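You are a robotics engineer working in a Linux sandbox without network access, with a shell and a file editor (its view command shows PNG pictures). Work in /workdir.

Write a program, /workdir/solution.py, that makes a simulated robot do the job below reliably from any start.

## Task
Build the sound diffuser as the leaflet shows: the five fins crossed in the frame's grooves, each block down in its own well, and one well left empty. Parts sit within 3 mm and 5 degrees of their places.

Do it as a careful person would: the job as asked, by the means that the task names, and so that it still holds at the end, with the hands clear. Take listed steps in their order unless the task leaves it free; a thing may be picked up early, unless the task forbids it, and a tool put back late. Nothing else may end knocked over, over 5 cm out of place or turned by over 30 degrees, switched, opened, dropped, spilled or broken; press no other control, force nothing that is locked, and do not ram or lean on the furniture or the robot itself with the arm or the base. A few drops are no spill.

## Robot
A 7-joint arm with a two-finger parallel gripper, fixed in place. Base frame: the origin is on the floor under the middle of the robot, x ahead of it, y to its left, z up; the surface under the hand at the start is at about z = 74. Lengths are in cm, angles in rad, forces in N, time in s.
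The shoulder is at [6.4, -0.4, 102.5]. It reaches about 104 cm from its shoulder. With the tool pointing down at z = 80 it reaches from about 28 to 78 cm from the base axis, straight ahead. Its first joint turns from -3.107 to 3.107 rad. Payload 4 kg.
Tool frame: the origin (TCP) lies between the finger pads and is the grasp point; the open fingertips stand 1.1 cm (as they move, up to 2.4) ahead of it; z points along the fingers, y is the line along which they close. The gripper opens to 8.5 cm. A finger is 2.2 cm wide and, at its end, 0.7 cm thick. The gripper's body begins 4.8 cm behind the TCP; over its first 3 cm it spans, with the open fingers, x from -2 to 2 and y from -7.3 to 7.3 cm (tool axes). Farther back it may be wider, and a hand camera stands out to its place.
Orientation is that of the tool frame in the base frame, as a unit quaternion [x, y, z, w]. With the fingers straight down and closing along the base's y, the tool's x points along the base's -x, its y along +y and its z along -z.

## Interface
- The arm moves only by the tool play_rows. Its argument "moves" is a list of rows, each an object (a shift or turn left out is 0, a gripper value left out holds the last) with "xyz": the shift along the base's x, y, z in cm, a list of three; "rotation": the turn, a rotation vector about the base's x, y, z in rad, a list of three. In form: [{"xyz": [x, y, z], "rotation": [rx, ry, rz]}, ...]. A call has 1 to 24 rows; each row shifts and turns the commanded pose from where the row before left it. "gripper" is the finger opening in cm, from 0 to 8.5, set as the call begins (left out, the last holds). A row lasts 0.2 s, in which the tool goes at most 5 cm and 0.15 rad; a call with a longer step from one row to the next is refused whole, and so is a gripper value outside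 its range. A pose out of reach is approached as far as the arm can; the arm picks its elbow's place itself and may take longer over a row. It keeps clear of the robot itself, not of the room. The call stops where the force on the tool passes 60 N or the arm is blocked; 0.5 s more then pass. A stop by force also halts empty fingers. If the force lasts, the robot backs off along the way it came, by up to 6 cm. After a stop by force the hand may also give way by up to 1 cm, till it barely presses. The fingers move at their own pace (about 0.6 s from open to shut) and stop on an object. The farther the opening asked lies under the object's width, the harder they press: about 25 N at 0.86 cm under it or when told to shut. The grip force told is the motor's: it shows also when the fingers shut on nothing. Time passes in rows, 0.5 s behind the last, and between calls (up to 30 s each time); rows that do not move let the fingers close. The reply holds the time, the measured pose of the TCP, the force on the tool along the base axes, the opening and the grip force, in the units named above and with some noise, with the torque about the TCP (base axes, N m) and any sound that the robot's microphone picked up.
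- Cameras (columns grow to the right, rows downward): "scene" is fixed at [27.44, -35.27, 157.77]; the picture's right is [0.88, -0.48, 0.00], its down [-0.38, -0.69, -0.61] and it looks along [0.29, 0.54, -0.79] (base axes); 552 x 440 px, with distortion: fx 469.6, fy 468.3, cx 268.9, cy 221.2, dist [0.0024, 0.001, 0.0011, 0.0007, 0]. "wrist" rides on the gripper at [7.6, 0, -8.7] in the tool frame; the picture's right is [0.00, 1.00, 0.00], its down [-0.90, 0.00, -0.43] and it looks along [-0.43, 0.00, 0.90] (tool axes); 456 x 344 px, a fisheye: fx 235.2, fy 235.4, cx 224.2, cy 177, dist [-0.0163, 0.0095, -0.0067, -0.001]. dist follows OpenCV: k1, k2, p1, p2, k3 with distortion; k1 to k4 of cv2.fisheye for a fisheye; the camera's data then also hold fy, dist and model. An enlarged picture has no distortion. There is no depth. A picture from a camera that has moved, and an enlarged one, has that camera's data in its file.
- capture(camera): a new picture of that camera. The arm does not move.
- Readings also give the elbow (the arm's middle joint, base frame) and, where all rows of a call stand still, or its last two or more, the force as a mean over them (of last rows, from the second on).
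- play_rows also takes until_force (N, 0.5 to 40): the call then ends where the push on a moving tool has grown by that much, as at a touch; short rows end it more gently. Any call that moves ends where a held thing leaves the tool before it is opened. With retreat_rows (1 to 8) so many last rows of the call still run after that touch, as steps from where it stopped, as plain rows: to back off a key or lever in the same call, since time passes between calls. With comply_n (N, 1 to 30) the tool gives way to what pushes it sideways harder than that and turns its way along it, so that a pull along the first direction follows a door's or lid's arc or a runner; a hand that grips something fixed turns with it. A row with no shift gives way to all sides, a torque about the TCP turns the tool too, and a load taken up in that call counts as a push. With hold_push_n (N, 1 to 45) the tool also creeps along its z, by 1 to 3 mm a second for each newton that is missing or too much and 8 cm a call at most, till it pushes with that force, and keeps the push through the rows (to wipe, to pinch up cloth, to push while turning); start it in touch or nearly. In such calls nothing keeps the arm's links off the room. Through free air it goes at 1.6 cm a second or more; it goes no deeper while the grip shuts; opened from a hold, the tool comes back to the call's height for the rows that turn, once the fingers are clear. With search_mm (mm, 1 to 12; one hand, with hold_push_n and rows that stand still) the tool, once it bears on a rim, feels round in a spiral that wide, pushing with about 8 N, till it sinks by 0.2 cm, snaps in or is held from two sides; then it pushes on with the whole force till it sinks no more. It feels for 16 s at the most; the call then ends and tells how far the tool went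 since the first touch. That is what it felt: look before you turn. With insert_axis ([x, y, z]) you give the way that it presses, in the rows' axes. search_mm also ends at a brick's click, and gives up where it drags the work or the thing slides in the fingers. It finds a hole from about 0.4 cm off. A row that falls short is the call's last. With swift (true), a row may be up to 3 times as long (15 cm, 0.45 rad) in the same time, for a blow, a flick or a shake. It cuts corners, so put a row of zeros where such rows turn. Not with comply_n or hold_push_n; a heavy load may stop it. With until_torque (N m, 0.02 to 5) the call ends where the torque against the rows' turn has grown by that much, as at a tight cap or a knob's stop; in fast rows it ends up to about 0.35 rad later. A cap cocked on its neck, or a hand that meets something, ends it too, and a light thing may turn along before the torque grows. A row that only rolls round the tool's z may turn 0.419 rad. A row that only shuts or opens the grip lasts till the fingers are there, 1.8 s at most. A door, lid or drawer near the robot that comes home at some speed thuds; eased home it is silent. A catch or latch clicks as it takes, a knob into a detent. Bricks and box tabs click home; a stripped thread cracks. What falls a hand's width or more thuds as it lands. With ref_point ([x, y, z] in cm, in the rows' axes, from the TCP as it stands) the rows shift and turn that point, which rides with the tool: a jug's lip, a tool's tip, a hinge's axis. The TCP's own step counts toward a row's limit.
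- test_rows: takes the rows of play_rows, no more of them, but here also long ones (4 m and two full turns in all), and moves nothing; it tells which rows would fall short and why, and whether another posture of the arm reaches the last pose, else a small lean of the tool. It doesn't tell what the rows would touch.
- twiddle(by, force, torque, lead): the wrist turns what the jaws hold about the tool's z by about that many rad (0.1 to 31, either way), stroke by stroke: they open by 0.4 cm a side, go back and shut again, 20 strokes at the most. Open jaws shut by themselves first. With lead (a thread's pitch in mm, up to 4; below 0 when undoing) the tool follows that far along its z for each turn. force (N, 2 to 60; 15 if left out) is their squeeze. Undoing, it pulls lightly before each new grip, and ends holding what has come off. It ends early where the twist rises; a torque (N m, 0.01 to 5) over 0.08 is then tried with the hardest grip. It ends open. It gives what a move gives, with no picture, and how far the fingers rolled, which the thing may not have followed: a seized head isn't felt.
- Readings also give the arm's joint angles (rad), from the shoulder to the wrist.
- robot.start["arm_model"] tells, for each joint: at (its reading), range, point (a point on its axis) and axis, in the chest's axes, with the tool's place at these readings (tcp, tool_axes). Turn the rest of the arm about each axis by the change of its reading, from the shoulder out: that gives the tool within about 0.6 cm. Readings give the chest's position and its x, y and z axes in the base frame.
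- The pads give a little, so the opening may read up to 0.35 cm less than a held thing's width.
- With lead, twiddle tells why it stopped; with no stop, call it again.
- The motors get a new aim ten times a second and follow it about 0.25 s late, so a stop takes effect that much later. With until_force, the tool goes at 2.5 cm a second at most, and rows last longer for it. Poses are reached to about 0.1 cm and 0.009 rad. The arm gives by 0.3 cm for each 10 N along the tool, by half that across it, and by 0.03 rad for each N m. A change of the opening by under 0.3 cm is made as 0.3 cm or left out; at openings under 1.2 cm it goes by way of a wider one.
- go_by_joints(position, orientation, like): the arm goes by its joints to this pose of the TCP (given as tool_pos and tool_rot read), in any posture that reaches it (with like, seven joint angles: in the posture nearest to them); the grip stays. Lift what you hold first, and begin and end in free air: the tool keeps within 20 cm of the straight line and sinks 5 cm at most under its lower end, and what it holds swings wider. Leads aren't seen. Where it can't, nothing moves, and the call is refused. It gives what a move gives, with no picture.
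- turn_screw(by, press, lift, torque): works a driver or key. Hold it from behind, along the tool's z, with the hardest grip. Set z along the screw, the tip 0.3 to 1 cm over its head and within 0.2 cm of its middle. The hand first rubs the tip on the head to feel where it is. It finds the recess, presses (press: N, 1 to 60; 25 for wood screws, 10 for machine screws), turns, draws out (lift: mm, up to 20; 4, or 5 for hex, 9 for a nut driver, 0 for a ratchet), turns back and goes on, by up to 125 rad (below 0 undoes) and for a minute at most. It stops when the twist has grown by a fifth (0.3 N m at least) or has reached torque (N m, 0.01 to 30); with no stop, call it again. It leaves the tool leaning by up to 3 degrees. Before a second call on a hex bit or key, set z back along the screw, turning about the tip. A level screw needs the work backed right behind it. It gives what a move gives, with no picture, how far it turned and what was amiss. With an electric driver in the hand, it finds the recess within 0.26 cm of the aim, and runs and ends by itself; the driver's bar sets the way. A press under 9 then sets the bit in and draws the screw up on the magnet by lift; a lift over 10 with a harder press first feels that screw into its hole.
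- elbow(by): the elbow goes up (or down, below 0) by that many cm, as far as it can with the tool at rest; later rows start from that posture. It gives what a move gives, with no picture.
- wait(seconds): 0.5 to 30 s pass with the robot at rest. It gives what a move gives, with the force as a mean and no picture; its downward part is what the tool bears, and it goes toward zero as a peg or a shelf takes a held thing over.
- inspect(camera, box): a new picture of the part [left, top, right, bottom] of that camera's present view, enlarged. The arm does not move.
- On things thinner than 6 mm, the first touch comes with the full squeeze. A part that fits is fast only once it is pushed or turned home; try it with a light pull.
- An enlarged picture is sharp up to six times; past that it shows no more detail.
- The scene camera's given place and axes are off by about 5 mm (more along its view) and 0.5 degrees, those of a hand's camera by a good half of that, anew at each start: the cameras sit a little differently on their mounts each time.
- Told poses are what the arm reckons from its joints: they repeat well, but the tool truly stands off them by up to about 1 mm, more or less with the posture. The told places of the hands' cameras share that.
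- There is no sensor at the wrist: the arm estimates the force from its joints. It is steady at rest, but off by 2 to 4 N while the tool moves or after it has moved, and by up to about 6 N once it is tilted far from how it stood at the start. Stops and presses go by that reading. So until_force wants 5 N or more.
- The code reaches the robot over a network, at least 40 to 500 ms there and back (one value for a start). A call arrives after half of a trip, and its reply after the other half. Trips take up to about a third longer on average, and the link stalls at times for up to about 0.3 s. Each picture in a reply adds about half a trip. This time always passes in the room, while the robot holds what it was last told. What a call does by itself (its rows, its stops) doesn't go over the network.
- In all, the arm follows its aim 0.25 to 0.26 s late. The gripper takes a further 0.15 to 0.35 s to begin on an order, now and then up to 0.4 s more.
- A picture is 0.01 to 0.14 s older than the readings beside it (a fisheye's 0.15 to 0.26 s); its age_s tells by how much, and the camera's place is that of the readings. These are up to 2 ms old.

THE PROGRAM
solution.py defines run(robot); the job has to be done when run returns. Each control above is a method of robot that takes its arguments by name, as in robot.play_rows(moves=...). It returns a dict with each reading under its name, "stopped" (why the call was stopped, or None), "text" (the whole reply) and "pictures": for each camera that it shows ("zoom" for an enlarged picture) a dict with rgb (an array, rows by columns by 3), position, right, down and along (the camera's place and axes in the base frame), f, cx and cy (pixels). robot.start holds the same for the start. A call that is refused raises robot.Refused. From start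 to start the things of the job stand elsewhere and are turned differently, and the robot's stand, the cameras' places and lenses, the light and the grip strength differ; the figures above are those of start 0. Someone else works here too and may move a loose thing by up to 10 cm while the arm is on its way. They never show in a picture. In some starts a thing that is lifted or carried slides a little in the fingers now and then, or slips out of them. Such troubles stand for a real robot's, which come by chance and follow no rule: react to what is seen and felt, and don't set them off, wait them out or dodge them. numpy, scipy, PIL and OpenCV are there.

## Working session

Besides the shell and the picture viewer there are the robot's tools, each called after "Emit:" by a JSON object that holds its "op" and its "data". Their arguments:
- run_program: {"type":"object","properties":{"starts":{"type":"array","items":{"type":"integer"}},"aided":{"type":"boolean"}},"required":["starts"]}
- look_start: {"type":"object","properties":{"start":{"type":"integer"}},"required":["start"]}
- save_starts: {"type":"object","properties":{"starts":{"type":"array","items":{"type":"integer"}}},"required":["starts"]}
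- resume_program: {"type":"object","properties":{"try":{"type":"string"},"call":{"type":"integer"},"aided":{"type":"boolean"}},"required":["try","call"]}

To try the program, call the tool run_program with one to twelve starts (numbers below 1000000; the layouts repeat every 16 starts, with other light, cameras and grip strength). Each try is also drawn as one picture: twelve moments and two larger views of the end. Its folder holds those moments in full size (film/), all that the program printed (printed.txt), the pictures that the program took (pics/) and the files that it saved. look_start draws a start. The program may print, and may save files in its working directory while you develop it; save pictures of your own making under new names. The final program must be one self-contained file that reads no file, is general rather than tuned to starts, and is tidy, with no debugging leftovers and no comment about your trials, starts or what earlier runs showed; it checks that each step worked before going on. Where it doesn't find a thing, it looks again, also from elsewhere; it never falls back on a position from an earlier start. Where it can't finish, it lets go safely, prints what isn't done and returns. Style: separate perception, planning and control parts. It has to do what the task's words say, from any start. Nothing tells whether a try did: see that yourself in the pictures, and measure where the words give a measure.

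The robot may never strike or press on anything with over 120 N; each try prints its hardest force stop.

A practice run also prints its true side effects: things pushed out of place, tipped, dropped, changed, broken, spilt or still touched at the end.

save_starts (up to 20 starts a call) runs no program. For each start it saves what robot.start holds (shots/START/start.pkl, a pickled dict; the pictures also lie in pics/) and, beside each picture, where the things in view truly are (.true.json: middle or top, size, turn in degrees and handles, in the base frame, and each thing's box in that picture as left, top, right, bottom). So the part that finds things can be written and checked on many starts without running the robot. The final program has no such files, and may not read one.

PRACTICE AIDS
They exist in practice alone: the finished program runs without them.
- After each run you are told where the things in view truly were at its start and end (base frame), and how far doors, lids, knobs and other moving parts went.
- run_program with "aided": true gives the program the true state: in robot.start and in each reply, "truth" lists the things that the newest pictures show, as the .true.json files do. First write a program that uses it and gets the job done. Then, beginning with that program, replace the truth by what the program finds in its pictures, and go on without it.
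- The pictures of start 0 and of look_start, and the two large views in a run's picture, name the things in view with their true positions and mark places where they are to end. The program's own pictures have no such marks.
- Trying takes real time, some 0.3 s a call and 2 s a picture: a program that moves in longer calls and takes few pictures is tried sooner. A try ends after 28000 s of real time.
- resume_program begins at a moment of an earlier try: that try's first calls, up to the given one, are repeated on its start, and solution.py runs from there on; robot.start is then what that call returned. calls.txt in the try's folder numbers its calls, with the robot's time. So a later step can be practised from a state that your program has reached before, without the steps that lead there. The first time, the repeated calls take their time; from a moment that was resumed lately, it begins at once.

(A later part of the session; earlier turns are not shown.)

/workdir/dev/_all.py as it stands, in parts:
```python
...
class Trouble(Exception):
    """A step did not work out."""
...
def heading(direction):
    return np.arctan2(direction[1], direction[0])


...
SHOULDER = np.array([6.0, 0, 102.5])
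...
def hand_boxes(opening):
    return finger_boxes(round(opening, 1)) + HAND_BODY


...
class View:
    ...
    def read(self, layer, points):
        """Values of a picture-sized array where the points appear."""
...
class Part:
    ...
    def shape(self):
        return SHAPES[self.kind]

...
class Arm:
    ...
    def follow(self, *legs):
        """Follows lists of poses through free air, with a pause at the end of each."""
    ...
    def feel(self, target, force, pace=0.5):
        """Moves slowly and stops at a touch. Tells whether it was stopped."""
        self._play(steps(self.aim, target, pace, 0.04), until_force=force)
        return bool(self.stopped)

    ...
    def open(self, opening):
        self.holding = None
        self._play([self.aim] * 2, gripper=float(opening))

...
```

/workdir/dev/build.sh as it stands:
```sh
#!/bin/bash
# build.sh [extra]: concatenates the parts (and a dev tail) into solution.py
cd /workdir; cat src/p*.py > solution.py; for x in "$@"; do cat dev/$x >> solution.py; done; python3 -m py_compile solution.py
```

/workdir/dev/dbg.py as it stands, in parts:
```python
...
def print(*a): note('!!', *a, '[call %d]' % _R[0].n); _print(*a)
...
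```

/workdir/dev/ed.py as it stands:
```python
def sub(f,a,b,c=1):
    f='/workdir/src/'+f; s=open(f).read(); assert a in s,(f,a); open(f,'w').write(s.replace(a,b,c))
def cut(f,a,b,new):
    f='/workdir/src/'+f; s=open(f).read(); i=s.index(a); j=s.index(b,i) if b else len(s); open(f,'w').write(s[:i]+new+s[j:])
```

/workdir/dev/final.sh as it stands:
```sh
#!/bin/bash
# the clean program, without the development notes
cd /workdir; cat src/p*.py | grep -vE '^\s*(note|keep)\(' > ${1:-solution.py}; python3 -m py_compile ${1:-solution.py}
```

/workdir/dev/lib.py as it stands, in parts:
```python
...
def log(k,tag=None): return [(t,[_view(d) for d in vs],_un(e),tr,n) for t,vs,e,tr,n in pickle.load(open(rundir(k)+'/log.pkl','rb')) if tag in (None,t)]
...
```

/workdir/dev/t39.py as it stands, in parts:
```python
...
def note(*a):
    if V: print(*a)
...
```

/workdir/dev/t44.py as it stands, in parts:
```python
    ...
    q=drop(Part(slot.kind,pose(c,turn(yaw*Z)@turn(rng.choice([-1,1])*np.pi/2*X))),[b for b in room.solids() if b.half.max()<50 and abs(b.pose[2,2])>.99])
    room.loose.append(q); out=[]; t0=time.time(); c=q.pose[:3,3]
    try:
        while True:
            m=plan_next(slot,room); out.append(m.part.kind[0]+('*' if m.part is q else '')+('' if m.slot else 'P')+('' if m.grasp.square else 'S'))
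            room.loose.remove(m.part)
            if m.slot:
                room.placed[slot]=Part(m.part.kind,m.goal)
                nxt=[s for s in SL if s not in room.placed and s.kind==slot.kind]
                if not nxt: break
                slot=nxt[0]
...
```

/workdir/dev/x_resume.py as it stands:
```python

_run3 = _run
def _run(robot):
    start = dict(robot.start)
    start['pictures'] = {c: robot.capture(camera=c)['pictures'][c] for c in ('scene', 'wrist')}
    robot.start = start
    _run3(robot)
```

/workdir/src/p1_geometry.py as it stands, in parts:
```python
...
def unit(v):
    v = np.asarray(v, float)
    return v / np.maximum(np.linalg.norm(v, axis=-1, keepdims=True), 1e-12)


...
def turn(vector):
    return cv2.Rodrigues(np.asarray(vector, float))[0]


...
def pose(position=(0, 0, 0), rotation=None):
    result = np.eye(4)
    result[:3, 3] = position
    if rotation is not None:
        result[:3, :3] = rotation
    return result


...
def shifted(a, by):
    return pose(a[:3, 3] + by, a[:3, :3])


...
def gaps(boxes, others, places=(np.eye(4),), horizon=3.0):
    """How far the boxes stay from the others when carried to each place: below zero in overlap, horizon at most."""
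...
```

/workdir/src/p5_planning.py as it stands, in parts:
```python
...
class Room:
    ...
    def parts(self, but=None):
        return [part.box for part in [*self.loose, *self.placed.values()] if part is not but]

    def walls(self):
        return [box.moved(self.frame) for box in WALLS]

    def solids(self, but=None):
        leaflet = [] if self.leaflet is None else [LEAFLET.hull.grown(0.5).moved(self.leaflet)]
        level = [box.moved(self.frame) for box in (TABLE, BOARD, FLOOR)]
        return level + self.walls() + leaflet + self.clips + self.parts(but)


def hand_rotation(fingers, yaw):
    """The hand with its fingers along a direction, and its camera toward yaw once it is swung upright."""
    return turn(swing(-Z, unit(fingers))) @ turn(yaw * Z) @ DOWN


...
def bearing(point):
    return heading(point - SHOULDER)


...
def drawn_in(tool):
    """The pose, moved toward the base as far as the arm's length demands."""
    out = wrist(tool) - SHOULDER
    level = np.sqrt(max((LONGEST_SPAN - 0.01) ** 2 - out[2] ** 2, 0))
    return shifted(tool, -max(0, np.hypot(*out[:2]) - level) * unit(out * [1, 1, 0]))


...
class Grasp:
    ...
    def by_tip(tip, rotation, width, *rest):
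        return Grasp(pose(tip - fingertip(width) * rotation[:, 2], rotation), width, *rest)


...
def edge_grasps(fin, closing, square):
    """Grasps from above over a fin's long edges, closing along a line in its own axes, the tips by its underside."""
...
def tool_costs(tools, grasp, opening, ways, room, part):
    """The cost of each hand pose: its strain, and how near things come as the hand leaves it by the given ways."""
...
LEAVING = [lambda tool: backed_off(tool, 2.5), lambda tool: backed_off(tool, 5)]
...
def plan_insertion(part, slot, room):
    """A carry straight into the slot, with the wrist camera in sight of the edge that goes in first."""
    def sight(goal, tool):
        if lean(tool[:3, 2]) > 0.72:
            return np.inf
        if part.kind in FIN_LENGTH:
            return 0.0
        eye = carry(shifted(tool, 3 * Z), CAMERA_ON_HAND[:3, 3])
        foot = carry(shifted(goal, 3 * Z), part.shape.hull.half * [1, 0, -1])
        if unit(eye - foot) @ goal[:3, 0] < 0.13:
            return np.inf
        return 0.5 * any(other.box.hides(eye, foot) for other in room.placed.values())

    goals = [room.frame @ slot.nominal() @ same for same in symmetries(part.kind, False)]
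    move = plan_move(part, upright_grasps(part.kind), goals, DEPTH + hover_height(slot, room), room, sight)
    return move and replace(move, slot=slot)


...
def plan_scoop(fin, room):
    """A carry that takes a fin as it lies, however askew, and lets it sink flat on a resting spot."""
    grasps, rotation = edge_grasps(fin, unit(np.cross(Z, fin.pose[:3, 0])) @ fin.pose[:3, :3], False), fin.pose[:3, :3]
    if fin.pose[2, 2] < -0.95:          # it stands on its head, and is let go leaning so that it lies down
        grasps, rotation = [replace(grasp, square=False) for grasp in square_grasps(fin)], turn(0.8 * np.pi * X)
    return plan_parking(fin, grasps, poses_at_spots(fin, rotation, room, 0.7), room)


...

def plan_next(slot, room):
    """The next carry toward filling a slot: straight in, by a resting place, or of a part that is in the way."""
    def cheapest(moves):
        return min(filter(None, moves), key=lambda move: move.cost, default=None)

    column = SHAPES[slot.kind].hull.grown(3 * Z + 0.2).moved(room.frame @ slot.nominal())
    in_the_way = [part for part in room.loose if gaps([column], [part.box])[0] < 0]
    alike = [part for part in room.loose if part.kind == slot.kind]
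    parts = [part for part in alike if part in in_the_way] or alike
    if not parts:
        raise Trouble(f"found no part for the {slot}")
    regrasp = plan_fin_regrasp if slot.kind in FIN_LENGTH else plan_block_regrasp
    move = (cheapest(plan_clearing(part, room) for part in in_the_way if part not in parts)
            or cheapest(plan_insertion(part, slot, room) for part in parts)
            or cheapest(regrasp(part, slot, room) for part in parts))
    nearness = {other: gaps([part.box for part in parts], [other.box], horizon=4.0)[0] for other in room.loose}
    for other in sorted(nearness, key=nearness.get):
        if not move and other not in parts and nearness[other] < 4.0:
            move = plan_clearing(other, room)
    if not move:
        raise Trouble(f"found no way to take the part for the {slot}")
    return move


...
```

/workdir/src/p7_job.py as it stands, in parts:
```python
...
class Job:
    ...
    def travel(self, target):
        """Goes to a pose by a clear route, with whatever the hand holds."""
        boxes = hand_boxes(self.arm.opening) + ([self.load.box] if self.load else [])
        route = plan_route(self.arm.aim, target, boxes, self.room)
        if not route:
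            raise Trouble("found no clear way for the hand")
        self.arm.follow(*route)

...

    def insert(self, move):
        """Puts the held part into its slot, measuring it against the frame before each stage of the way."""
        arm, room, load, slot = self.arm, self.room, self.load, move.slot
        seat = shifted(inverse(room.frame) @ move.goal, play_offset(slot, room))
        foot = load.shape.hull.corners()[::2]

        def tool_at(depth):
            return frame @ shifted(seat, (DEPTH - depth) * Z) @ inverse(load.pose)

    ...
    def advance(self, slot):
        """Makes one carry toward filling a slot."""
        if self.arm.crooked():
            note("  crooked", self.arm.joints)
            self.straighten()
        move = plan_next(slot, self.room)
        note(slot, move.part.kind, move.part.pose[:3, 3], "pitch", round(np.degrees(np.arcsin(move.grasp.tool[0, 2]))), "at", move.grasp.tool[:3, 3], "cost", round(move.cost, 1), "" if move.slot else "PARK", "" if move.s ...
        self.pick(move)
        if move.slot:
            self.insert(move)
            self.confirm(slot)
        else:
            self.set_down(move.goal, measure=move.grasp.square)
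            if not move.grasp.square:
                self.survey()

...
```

```bash
cd /workdir; grep -n "def gaps" -A26 src/p1_geometry.py; cat > /tmp/e.py <<'EOF'
exec(open('/workdir/dev/ed.py').read())
f='p5_planning.py'
sub(f,'''    grasps, rotation = edge_grasps(fin, unit(np.cross(Z, fin.pose[:3, 0])) @ fin.pose[:3, :3], False), fin.pose[:3, :3]
''','''    rotation = fin.pose[:3, :3]
    level = unit(np.cross(Z, rotation[:, 0])) @ rotation
    grasps = [replace(grasp, cost=grasp.cost + 30 * abs(roll))
              for roll in (0, -0.2, 0.2) for grasp in edge_grasps(fin, turn(roll * X) @ level, False)]
''')
sub(f,'''def plan_next(slot, room):
    """The next carry toward filling a slot: straight in, by a resting place, or of a part that is in the way."""
''','''def plan_drag(part, room):
    """A hand pose just over a part that cannot be taken, and the shift by which to drag it into the open."""
    def is_clear(way):
        room_left = gaps([part.box], room.solids(part), [pose(share * way + 0.3 * Z) for share in np.linspace(0, 1, 7)])
        return room_left.min() > min(room_left[0], 0) - 0.1

    def promise(way):
        freedom = gaps([part.box], room.walls() + room.clips + room.parts(part), [pose(way)], 3.0)[0]
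        return freedom - 0.3 * max(np.hypot(*(middle + way - SHOULDER)[:2]) - 60, 0)

    middle, outward = part.pose[:3, 3], turn(bearing(part.pose[:3, 3]) * Z) @ X
    tip = middle + (np.min(part.shape.hull.half / (np.abs(part.pose[2, :3]) + 1e-6)) + 1.0) * Z
    tools = [Grasp.by_tip(tip, hand_rotation(slant * outward - Z, yaw), 0.0, 0.0).tool
             for slant in (0, 0.3, 0.6, 1.0) for yaw in np.radians(np.arange(0, 360, 30))]
    ways = [length * turn(angle * Z) @ X for length in (6, 3) for angle in np.radians(np.arange(0, 360, 15))]
    for way in sorted(filter(is_clear, ways), key=promise, reverse=True):
        costs = tool_costs(tools, Grasp(pose(), 0.0, 0.0, 0.3), 0.0, [lambda tool: shifted(tool, way)], room, part)
        if np.isfinite(costs.min()) and promise(way) > promise(0 * way):
            return tools[costs.argmin()], way
    raise Trouble(f"found no way to take or shift the {part.kind} part")


def plan_next(slot, room):
    """The next carry toward filling a slot: straight in, by a resting place, or of a part in the way; or None."""
''')
sub(f,'''    if not move:
        raise Trouble(f"found no way to take the part for the {slot}")
    return move
''','''    return move
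''')
f='p7_job.py'
sub(f,'''    def insert(self, move):''','''    def drag(self, part):
        """Presses the shut fingers on a part and drags it to where it has more room."""
        arm, (tool, way) = self.arm, plan_drag(part, self.room)
        note("  drag", part.kind, part.pose[:3, 3], way, tool[:3, 2])
        arm.open(0)
        self.travel(drawn_in(shifted(tool, 2 * Z)))
        arm.follow([tool])
        if arm.feel(shifted(tool, -2.5 * Z), 8, 0.3):
            arm.feel(shifted(arm.aim, -0.2 * Z), 20)
            note("    pressed", arm.force, arm.tool[:3, 3] - tool[:3, 3])
            arm.feel(shifted(arm.aim, way), 20, 0.3)
            note("    dragged", arm.force, arm.tool[:3, 3] - tool[:3, 3])

    def insert(self, move):''')
sub(f,'''        move = plan_next(slot, self.room)
''','''        move = plan_next(slot, self.room)
        if not move:
            self.drag(next(part for part in self.room.loose if part.kind == slot.kind))
            raise Trouble("the part had to be shifted first")
''')
EOF
python3 /tmp/e.py
python3 - <<'EOF'
for f in ('t43','t44'):
    s=open(f'/workdir/dev/{f}.py').read()
    s=s.replace("            m=plan_next(slot,room); out.append","""            m=plan_next(slot,room)
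            if not m:
                p=next(p for p in room.loose if p.kind==slot.kind); t,w=plan_drag(p,room); p.pose=shifted(p.pose,w); out.append('DRAG%s'%w[:2].round(0))
                if len(out)>9: out.append('LOOP'); break
                continue
            out.append""")
    s=s.replace("    room.loose.append(q); out=[]","    if len(sys.argv)>3 and str(trial) not in sys.argv[3:]: continue\n    room.loose.append(q); out=[]")
    open(f'/workdir/dev/{f}.py','w').write(s)
EOF
(python3 dev/t43.py 1 150 40 69 > /tmp/m1.txt 2>&1;  python3 dev/t44.py 1 44 43 5 7 >> /tmp/m1.txt 2>&1 ) & python3 dev/t43.py 2 150 57 75 107 > /tmp/m2.txt 2>&1; wait; cat /tmp/m?.txt
```

```text
127:def gaps(boxes, others, places=(np.eye(4),), horizon=3.0):
128-    """How far the boxes stay from the others when carried to each place: below zero in overlap, horizon at most."""
129-    poses = (np.array(places)[:, None] @ np.array([box.pose for box in boxes])).reshape(-1, 4, 4)
130-    halves = np.tile([box.half for box in boxes], (len(places), 1))
131-    radii, result = np.linalg.norm(halves, axis=1), np.full(len(poses), horizon)
132-    for other in others:
133-        near = np.flatnonzero(other.distance(poses[:, :3, 3]) - radii < result)
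134-        if not len(near):
135-            continue
136-        local = inverse(other.pose) @ poses[near]
137-        sides = local[:, :3, :3].swapaxes(1, 2)
138-        crossed = np.cross(sides[:, :, None], np.eye(3)).reshape(-1, 9, 3)
139-        axes = np.concatenate([sides, np.broadcast_to(np.eye(3), sides.shape), unit(crossed + 1e-9)], 1)
140-        clear = (np.abs(axes @ local[:, :3, 3:]) - np.abs(axes @ local[:, :3, :3]) @ halves[near, :, None])[..., 0]
141-        result[near] = np.minimum(result[near], (clear - np.abs(axes) @ other.half).max(1))
142-    return result.reshape(len(places), -1).min(1)
143-
144-
40 6 orange [49.7  7.7 76.9] d 44 rel [-11.  -6.] ang 88 DRAG[-3.  5.] o* 88
69 8 brown [91.7 20.9 76. ] d 88 rel [26. 22.] ang 43 FAIL 10
5 15 3 short [ 67.3 -34.6  75.6] d 70 rel [  7. -19.] yaw 97 tilt -1 20 s s*PS sP s 16
7 8 3 short [67.2 -2.8 78.4] d 61 rel [ 2. -2.] yaw 0 tilt 12 -0 s*PS s sP s 32
43 12 3 short [ 73.6 -29.3  77.4] d 74 rel [  8. -23.] yaw 57 tilt 10 17 s s*PS sP s 12
57 13 brown [90.3 34.8 76. ] d 91 rel [30. 21.] ang 153 FAIL 10
75 1 teal [56.1 26.1 76.9] d 56 rel [-5. 12.] ang 154 t t DRAG[0. 6.] t*P t 18
107 0 brown [63.5 26.6 76.9] d 63 rel [ 3. 13.] ang 153 b DRAG[-5.  3.] b*P b 20
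```

```bash
cd /workdir; cat > dev/x_drag.py <<'EOF'

_pn, _N = plan_next, []
class _Done(Exception): pass
def plan_next(slot, room):
    _N.append(1)
    if len(_N) > 2: raise _Done()
    room.loose.sort(key=lambda p: abs(p.pose[2, 2]))
    return None
_run4 = _run
def _run(robot):
    try: _run4(robot)
    except _Done: pass
EOF
dev/build.sh dbg.py x_resume.py x_state.py x_drag.py; grep -n -E "^survey|!!|^    (long|short)" runs/023_start211/notes.txt | head -40
```

```text
15:survey 11 16 clutter 48 spots 92
27:    long [ 54.74 -24.95  76.11] 0 0.53
28:    short [ 69.83 -24.82  76.11] 0 0.59
29:    long [ 49.68 -25.    76.11] 0 0.53
30:    short [ 64.78 -24.86  76.11] 0 0.56
31:    short [ 59.8  -24.9   76.11] 0 0.55
34:!! long fin (0,): the part slipped out of the fingers [call 52]
67:survey 11 16 clutter 48 spots 92
79:    short [ 69.85 -24.8   76.11] 0 0.61
80:    long [ 49.7  -24.99  76.11] 0 0.53
81:    short [ 64.8  -24.86  76.11] 0 0.57
82:    short [ 59.81 -24.89  76.11] 0 0.55
83:    long [56.75 -5.95 77.94] 85 0.51
116:survey 21 16 clutter 49 spots 92
128:    long [ 49.7  -24.96  76.11] 0 0.52
129:    short [ 69.84 -24.79  76.11] 0 0.61
130:    short [ 64.8  -24.84  76.11] 0 0.59
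131:    short [ 59.8  -24.87  76.11] 0 0.56
132:    long [56.77 -5.96 77.97] 85 0.51
148:survey 11 16 clutter 52 spots 80
160:    long [ 49.7  -24.99  76.11] 0 0.53
161:    long [ 31.69 -34.42  74.11] 90 0.64
162:    short [ 69.85 -24.8   76.11] 0 0.6
163:    short [ 64.79 -24.85  76.11] 0 0.57
164:    short [ 59.8  -24.89  76.11] 0 0.54
169:!! long fin (0,): the part slipped out of the fingers [call 160]
181:survey 11 16 clutter 48 spots 81
193:    long [ 31.67 -34.43  74.11] 90 0.64
194:    long [ 54.2  -12.79  76.11] 0 0.54
195:    short [ 69.84 -24.8   76.11] 0 0.58
196:    short [ 64.78 -24.85  76.11] 0 0.56
197:    short [ 59.79 -24.88  76.11] 0 0.53
```

Emit:
{"op": "resume_program", "data": {"try": "023_start208", "call": 652}}

```text
start 208: the program ran to its end; ended at 1523 s after 96 calls; force stops 0; side effects: none; picture: runs/026_start208/film.png
truly, at the start (base frame, cm): long fin middle [49.7, -10.0, 76.2], turned -90.0 degrees; long fin middle [54.7, -10.0, 76.2], turned -90.0 degrees; short fin middle [59.7, -10.0, 76.2], turned -90.0 degrees; short fin middle [64.7, -10.0, 76.2], turned -90.0 degrees; short fin middle [69.7, -10.0, 76.2], turned -90.0 degrees; cream block middle [41.1, 48.5, 76.7], turned 102.0 degrees; cream block middle [48.2, 40.6, 77.2], turned 84.0 degrees; cream block middle [41.2, 23.0, 76.3], turned 75.0 degrees; orange block middle [56.3, 45.0, 78.2], turned -90.0 degrees; orange block middle [56.3, 37.5, 78.2], turned -90.0 degrees; orange block middle [56.3, 30.0, 78.2], turned -90.0 degrees; teal block middle [63.9, 45.0, 79.2], turned -90.0 degrees; teal block middle [62.5, 38.8, 79.2], turned 6.0 degrees; teal block middle [66.3, 30.0, 79.2], turned -94.0 degrees; brown block middle [71.5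, 45.0, 80.2], turned -90.0 degrees; brown block middle [71.5, 37.5, 80.2], turned -90.0 degrees
truly, at the end (base frame, cm): cream block middle [56.2, 7.4, 78.0], turned 90.0 degrees; cream block middle [56.1, 20.5, 78.0], turned 0.0 degrees; orange block middle [56.1, 11.7, 79.0], turned 0.0 degrees; orange block middle [60.6, 20.6, 79.0], turned -89.0 degrees; teal block middle [65.0, 20.6, 80.0], turned 90.0 degrees; teal block middle [60.5, 7.4, 80.0], turned 90.0 degrees; teal block middle [56.2, 16.1, 80.0], turned 0.0 degrees; brown block middle [77.2, 37.9, 76.8], turned -145.0 degrees; brown block middle [60.5, 16.1, 81.0], turned -90.0 degrees; teal t-shirt middle [67.9, 63.2, 78.3], its own corners (two of the hem, then the upper outer ends) [[77.1, 64.2, 74.3], [66.8, 61.7, 74.3], [76.2, 74.4, 75.5], [74.7, 57.3, 74.1]], the middle of its top edge [56.9, 66.4, 74.5], 12% lying open
brown block (2, 1): the part had to be shifted first
brown block (2, 1): the part had to be shifted first
```

```bash
cd /workdir; cat runs/026_start208/notes.txt | cut -c1-200
```

```text
    sits brown block (2, 1) [ 0.12 -0.09  0.2 ] [ 6.1  12.15  0.27] 0.02 237 11
survey 11 1 clutter 46 spots 92
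    brown [77.44 37.66 76.83] 90 0.46
  drag brown [77.44 37.66 76.83] [-5.2 -3.   0. ] [ 0.25  0.13 -0.96]
      stopped: stopped in row 6: the force on the tool changed by as much as was asked; the commanded pos [1.4 0.9 0.9] [0.05 0.  ]
    pressed [1.1 0.8 3.1] [ 0.04 -0.06 -0.58]
    dragged [-0.6  0.6  1.3] [-5.15 -3.06 -0.8 ]
!! brown block (2, 1): the part had to be shifted first [call 36]
    sits brown block (2, 1) [ 0.13 -0.09  0.21] [5.91 6.72 4.24] 0.02 242 11
survey 11 1 clutter 44 spots 92
    brown [77.39 37.65 76.83] 90 0.48
  drag brown [77.39 37.65 76.83] [-5.2 -3.   0. ] [ 0.25  0.13 -0.96]
      stopped: stopped in row 7: the force on the tool changed by as much as was asked; the commanded pos [0.2 1.3 1.3] [0.02 0.  ]
    pressed [0.  1.4 3.6] [-0.01 -0.02 -0.6 ]
    dragged [1.  1.6 0.8] [-5.24 -2.99 -0.68]
!! brown block (2, 1): the part had to be shifted first [call 69]
    sits brown block (2, 1) [ 0.1  -0.1   0.16] [5.06 4.5  3.26] 0.02 242 11
survey 11 1 clutter 45 spots 92
    brown [77.37 37.64 76.83] 90 0.48
calls 96 time 158 cpu 19
```

```bash
cd /workdir; cat > /tmp/e.py <<'EOF'
exec(open('/workdir/dev/ed.py').read())
f='/workdir/src/p5_planning.py'
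s=open(f).read()
a=s.index("def plan_drag("); b=s.index("def plan_next(")
s=s[:a]+'''def plan_shove(part, room):
    """A hand pose beside a part that cannot be taken, and the shift by which the shut fingers push it into the open."""
    def is_clear(way):
        room_left = gaps([part.box], room.solids(part), [pose(share * way + 0.3 * Z) for share in np.linspace(0, 1, 9)])
        return room_left.min() > min(room_left[0], 0) - 0.1

    def promise(way):
        freedom = gaps([part.box], room.walls() + room.clips + room.parts(part), [pose(way)], 2.5)[0]
        return freedom - 0.3 * max(np.hypot(*(middle + way - SHOULDER)[:2]) - 65, 0) - 0.03 * np.linalg.norm(way)

    middle, lengthways = part.pose[:3, 3], heading(part.pose[:3, part.shape.hull.half.argmax()])
    ways = [length * turn((lengthways + quarter * np.pi / 2 + skew) * Z) @ X
            for length in (4, 7, 11, 16) for quarter in range(4) for skew in (0, -0.2, 0.2)]
    rotations = [hand_rotation(slant * turn(side * np.pi / 2 * Z) @ X - Z, yaw) for slant in (0.01, 0.3, 0.7)
                 for side in range(4) for yaw in np.radians(np.arange(0, 360, 45))]
    for way in sorted(filter(is_clear, ways), key=promise, reverse=True):
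        behind = middle - unit(way) * (np.abs(unit(way) @ part.pose[:3, :3]) @ part.shape.hull.half + 1.6)
        tools = [Grasp.by_tip(behind, rotation, 0.0, 0.0).tool for rotation in rotations]
        tools = [tool for tool, gap in zip(tools, gaps(hand_boxes(0.0), [part.box], tools)) if gap > 0.1]
        along = [lambda tool, share=share: shifted(tool, share * way) for share in np.linspace(0, 1, 6)]
        costs = tool_costs(tools, Grasp(pose(), 0.0, 0.0), 0.0, along + LEAVING, room, part)
        if np.isfinite(costs).any() and promise(way) > promise(0 * way):
            return tools[costs.argmin()], way
    raise Trouble(f"found no way to take or shift the {part.kind} part")


'''+s[b:]
open(f,'w').write(s)
f='/workdir/src/p7_job.py'
s=open(f).read()
a=s.index("    def drag("); b=s.index("    def insert(")
s=s[:a]+'''    def shove(self, part):
        """Pushes a part with the shut fingers to where it has more room."""
        arm, (tool, way) = self.arm, plan_shove(part, self.room)
        note("  shove", part.kind, part.pose[:3, 3], way, tool[:3, 2], tool[:3, 3])
        arm.open(0)
        self.travel(drawn_in(shifted(tool, 5 * Z)))
        if not arm.feel(tool, 10):
            arm.feel(shifted(tool, way), 10)
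            note("    pushed", arm.force, arm.tool[:3, 3] - tool[:3, 3])
            arm.feel(shifted(arm.aim, -1.5 * unit(way)), 10)

'''+s[b:]
s=s.replace("self.drag(next","self.shove(next")
open(f,'w').write(s)
EOF
python3 /tmp/e.py; sed -i 's/plan_drag/plan_shove/' dev/t43.py dev/t44.py
(python3 dev/t43.py 1 150 40 69 > /tmp/m1.txt 2>&1 ) & python3 dev/t43.py 2 150 57 75 107 > /tmp/m2.txt 2>&1; wait; cat /tmp/m?.txt
```

```text
40 6 orange [49.7  7.7 76.9] d 44 rel [-11.  -6.] ang 88 DRAG[-2.  7.] o* 78
69 8 brown [91.7 20.9 76. ] d 88 rel [26. 22.] ang 43 FAIL 9
57 13 brown [90.3 34.8 76. ] d 91 rel [30. 21.] ang 153 FAIL 11
75 1 teal [56.1 26.1 76.9] d 56 rel [-5. 12.] ang 154 t t DRAG[-11.  -0.] t*P t 18
107 0 brown [63.5 26.6 76.9] d 63 rel [ 3. 13.] ang 153 b DRAG[-11.   3.] b*P b 19
```

```bash
cd /workdir; cat > /tmp/v.py <<'EOF'
exec(open('/workdir/dev/lib.py').read())
for k,i in (('023_start208',4),('023_start208',2),('023_start216',1),('023_start212',1),('023_start211',3),('023_start211',1)):
    tag,views,room,tr,n=log(k,'survey')[i]
    for p in room.loose:
        if abs(p.pose[2,2])<.5:
            try: t,w=plan_shove(p,room); print(k,i,p.kind,p.pose[:3,3],t[:3,3],t[:3,2],w)
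            except Trouble as e: print(k,i,p.kind,p.pose[:3,3],e)
EOF
python3 /tmp/v.py
```

```text
023_start208 4 brown [77.412 37.828 76.83 ] found no way to take or shift the brown part
023_start208 2 teal [57.775 44.379 76.83 ] [63.736 45.395 79.151] [ 0.     0.287 -0.958] [-3.844 -1.105  0.   ]
023_start216 1 brown [89.262 35.561 75.882] found no way to take or shift the brown part
023_start211 3 cream [41.006 14.578 75.861] [41.932 18.539 78.183] [-0.287  0.    -0.958] [-0.404 -6.988  0.   ]
023_start211 3 long [ 31.686 -34.419  74.112] found no way to take or shift the long part
023_start211 1 cream [41.    14.577 75.861] [41.973 18.536 78.183] [-0.287  0.    -0.958] [-0.488 -6.983  0.   ]
023_start211 1 long [56.753 -5.954 77.936] found no way to take or shift the long part
```

```bash
cd /workdir; python3 dev/mkstate.py 023_start208 2;  dev/build.sh dbg.py x_resume.py x_state.py x_drag.py
```

```text
[0.028 0.038 0.025] call 532
```

Emit:
{"op": "resume_program", "data": {"try": "023_start208", "call": 511}}

```text
start 208: the program ran to its end; ended at 1230 s after 95 calls; force stops 0; side effects: none; picture: runs/027_start208/film.png
truly, at the start (base frame, cm): long fin middle [49.7, -10.0, 76.2], turned -90.0 degrees; long fin middle [54.7, -10.0, 76.2], turned -90.0 degrees; short fin middle [59.7, -10.0, 76.2], turned -90.0 degrees; short fin middle [64.7, -10.0, 76.2], turned -90.0 degrees; short fin middle [69.7, -10.0, 76.2], turned -90.0 degrees; cream block middle [41.1, 48.5, 76.7], turned 102.0 degrees; cream block middle [48.2, 40.6, 77.2], turned 84.0 degrees; cream block middle [41.2, 23.0, 76.3], turned 75.0 degrees; orange block middle [56.3, 45.0, 78.2], turned -90.0 degrees; orange block middle [56.3, 37.5, 78.2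], turned -90.0 degrees; orange block middle [56.3, 30.0, 78.2], turned -90.0 degrees; teal block middle [63.9, 45.0, 79.2], turned -90.0 degrees; teal block middle [62.5, 38.8, 79.2], turned 6.0 degrees; teal block middle [66.3, 30.0, 79.2], turned -94.0 degrees; brown block middle [71.5, 45.0, 80.2], turned -90.0 degrees; brown block middle [71.5, 37.5, 80.2], turned -90.0 degrees
truly, at the end (base frame, cm): short fin middle [60.6, 18.4, 77.0], turned 0.0 degrees; short fin middle [60.6, 9.6, 77.0], turned -180.0 degrees; cream block middle [65.0, 16.2, 78.0], turned 90.0 degrees; cream block middle [56.2, 7.4, 78.0], turned 90.0 degrees; cream block middle [56.1, 20.5, 78.0], turned 0.0 degrees; orange block middle [56.1, 11.7, 79.0], turned 0.0 degrees; orange block middle [60.6, 20.6, 79.0], turned -89.0 degrees; orange block middle [64.9, 7.5, 79.0], turned -180.0 degrees; teal block middle [51.1, 43.7, 76.8], turned -89.0 degrees; teal block middle [60.5, 7.4, 80.0], turned 90.0 degrees; teal block middle [56.2, 16.1, 80.0], turned 1.0 degrees; brown block middle [71.5, 45.0, 80.2], turned -90.0 degrees; brown block middle [71.4, 37.5, 80.2], turned -90.0 degrees; teal t-shirt middle [67.9, 63.2, 78.3], its own corners (two of the hem, then the upper outer ends) [[77.1, 64.2, 74.3], [66.8, 61.7, 74.3], [76.2, 74.4, 75.5], [74.7, 57.3, 74.1]], the middle of its top edge [56.9, 66.4, 74.5], 12% lying open
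teal block (2, 3): the part had to be shifted first
teal block (2, 3): the part had to be shifted first
```

```bash
cd /workdir; cat runs/027_start208/notes.txt | cut -c1-200
```

```text
    sits teal block (2, 3) [-0.07 -0.08  0.09] [ 7.41 -2.   -3.16] 0.01 278 11
survey 11 3 clutter 46 spots 92
    teal [57.9  44.36 76.83] 90 0.52
    brown [71.69 44.96 80.18] 0 0.38
    brown [71.57 37.35 80.69] 0 0.46
  shove teal [57.9  44.36 76.83] [-3.84 -1.11  0.  ] [ 0.    0.29 -0.96] [63.86 45.38 79.15]
    pushed [-0.5  2.2  0.5] [-3.91 -1.15  0.06]
!! teal block (2, 3): the part had to be shifted first [call 36]
    sits teal block (2, 3) [-0.07 -0.06  0.08] [ 6.54 -1.67 -3.24] 0.01 277 11
survey 11 3 clutter 45 spots 92
    teal [54.59 43.87 76.83] 90 0.52
    brown [71.65 45.   80.18] 0 0.38
    brown [71.56 37.37 80.67] 0 0.46
  shove teal [54.59 43.87 76.83] [-4.   -0.12  0.  ] [ 0.01  0.   -1.  ] [60.46 44.05 79.25]
    pushed [ 1.  -0.2  1.5] [-3.95 -0.14  0.04]
!! teal block (2, 3): the part had to be shifted first [call 68]
    sits teal block (2, 3) [-0.08 -0.07  0.05] [ 5.6  -2.73 -3.62] 0.01 274 11
survey 11 3 clutter 44 spots 92
    teal [51.17 43.86 76.83] 90 0.54
    brown [71.77 44.96 80.18] 0 0.39
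    brown [71.55 37.43 80.18] 0 0.46
calls 95 time 213 cpu 38
```

```bash
cd /workdir; dev/build.sh dbg.py; dev/final.sh /tmp/clean.py; awk 'length>120' /tmp/clean.py
```

```text
(no output)
```

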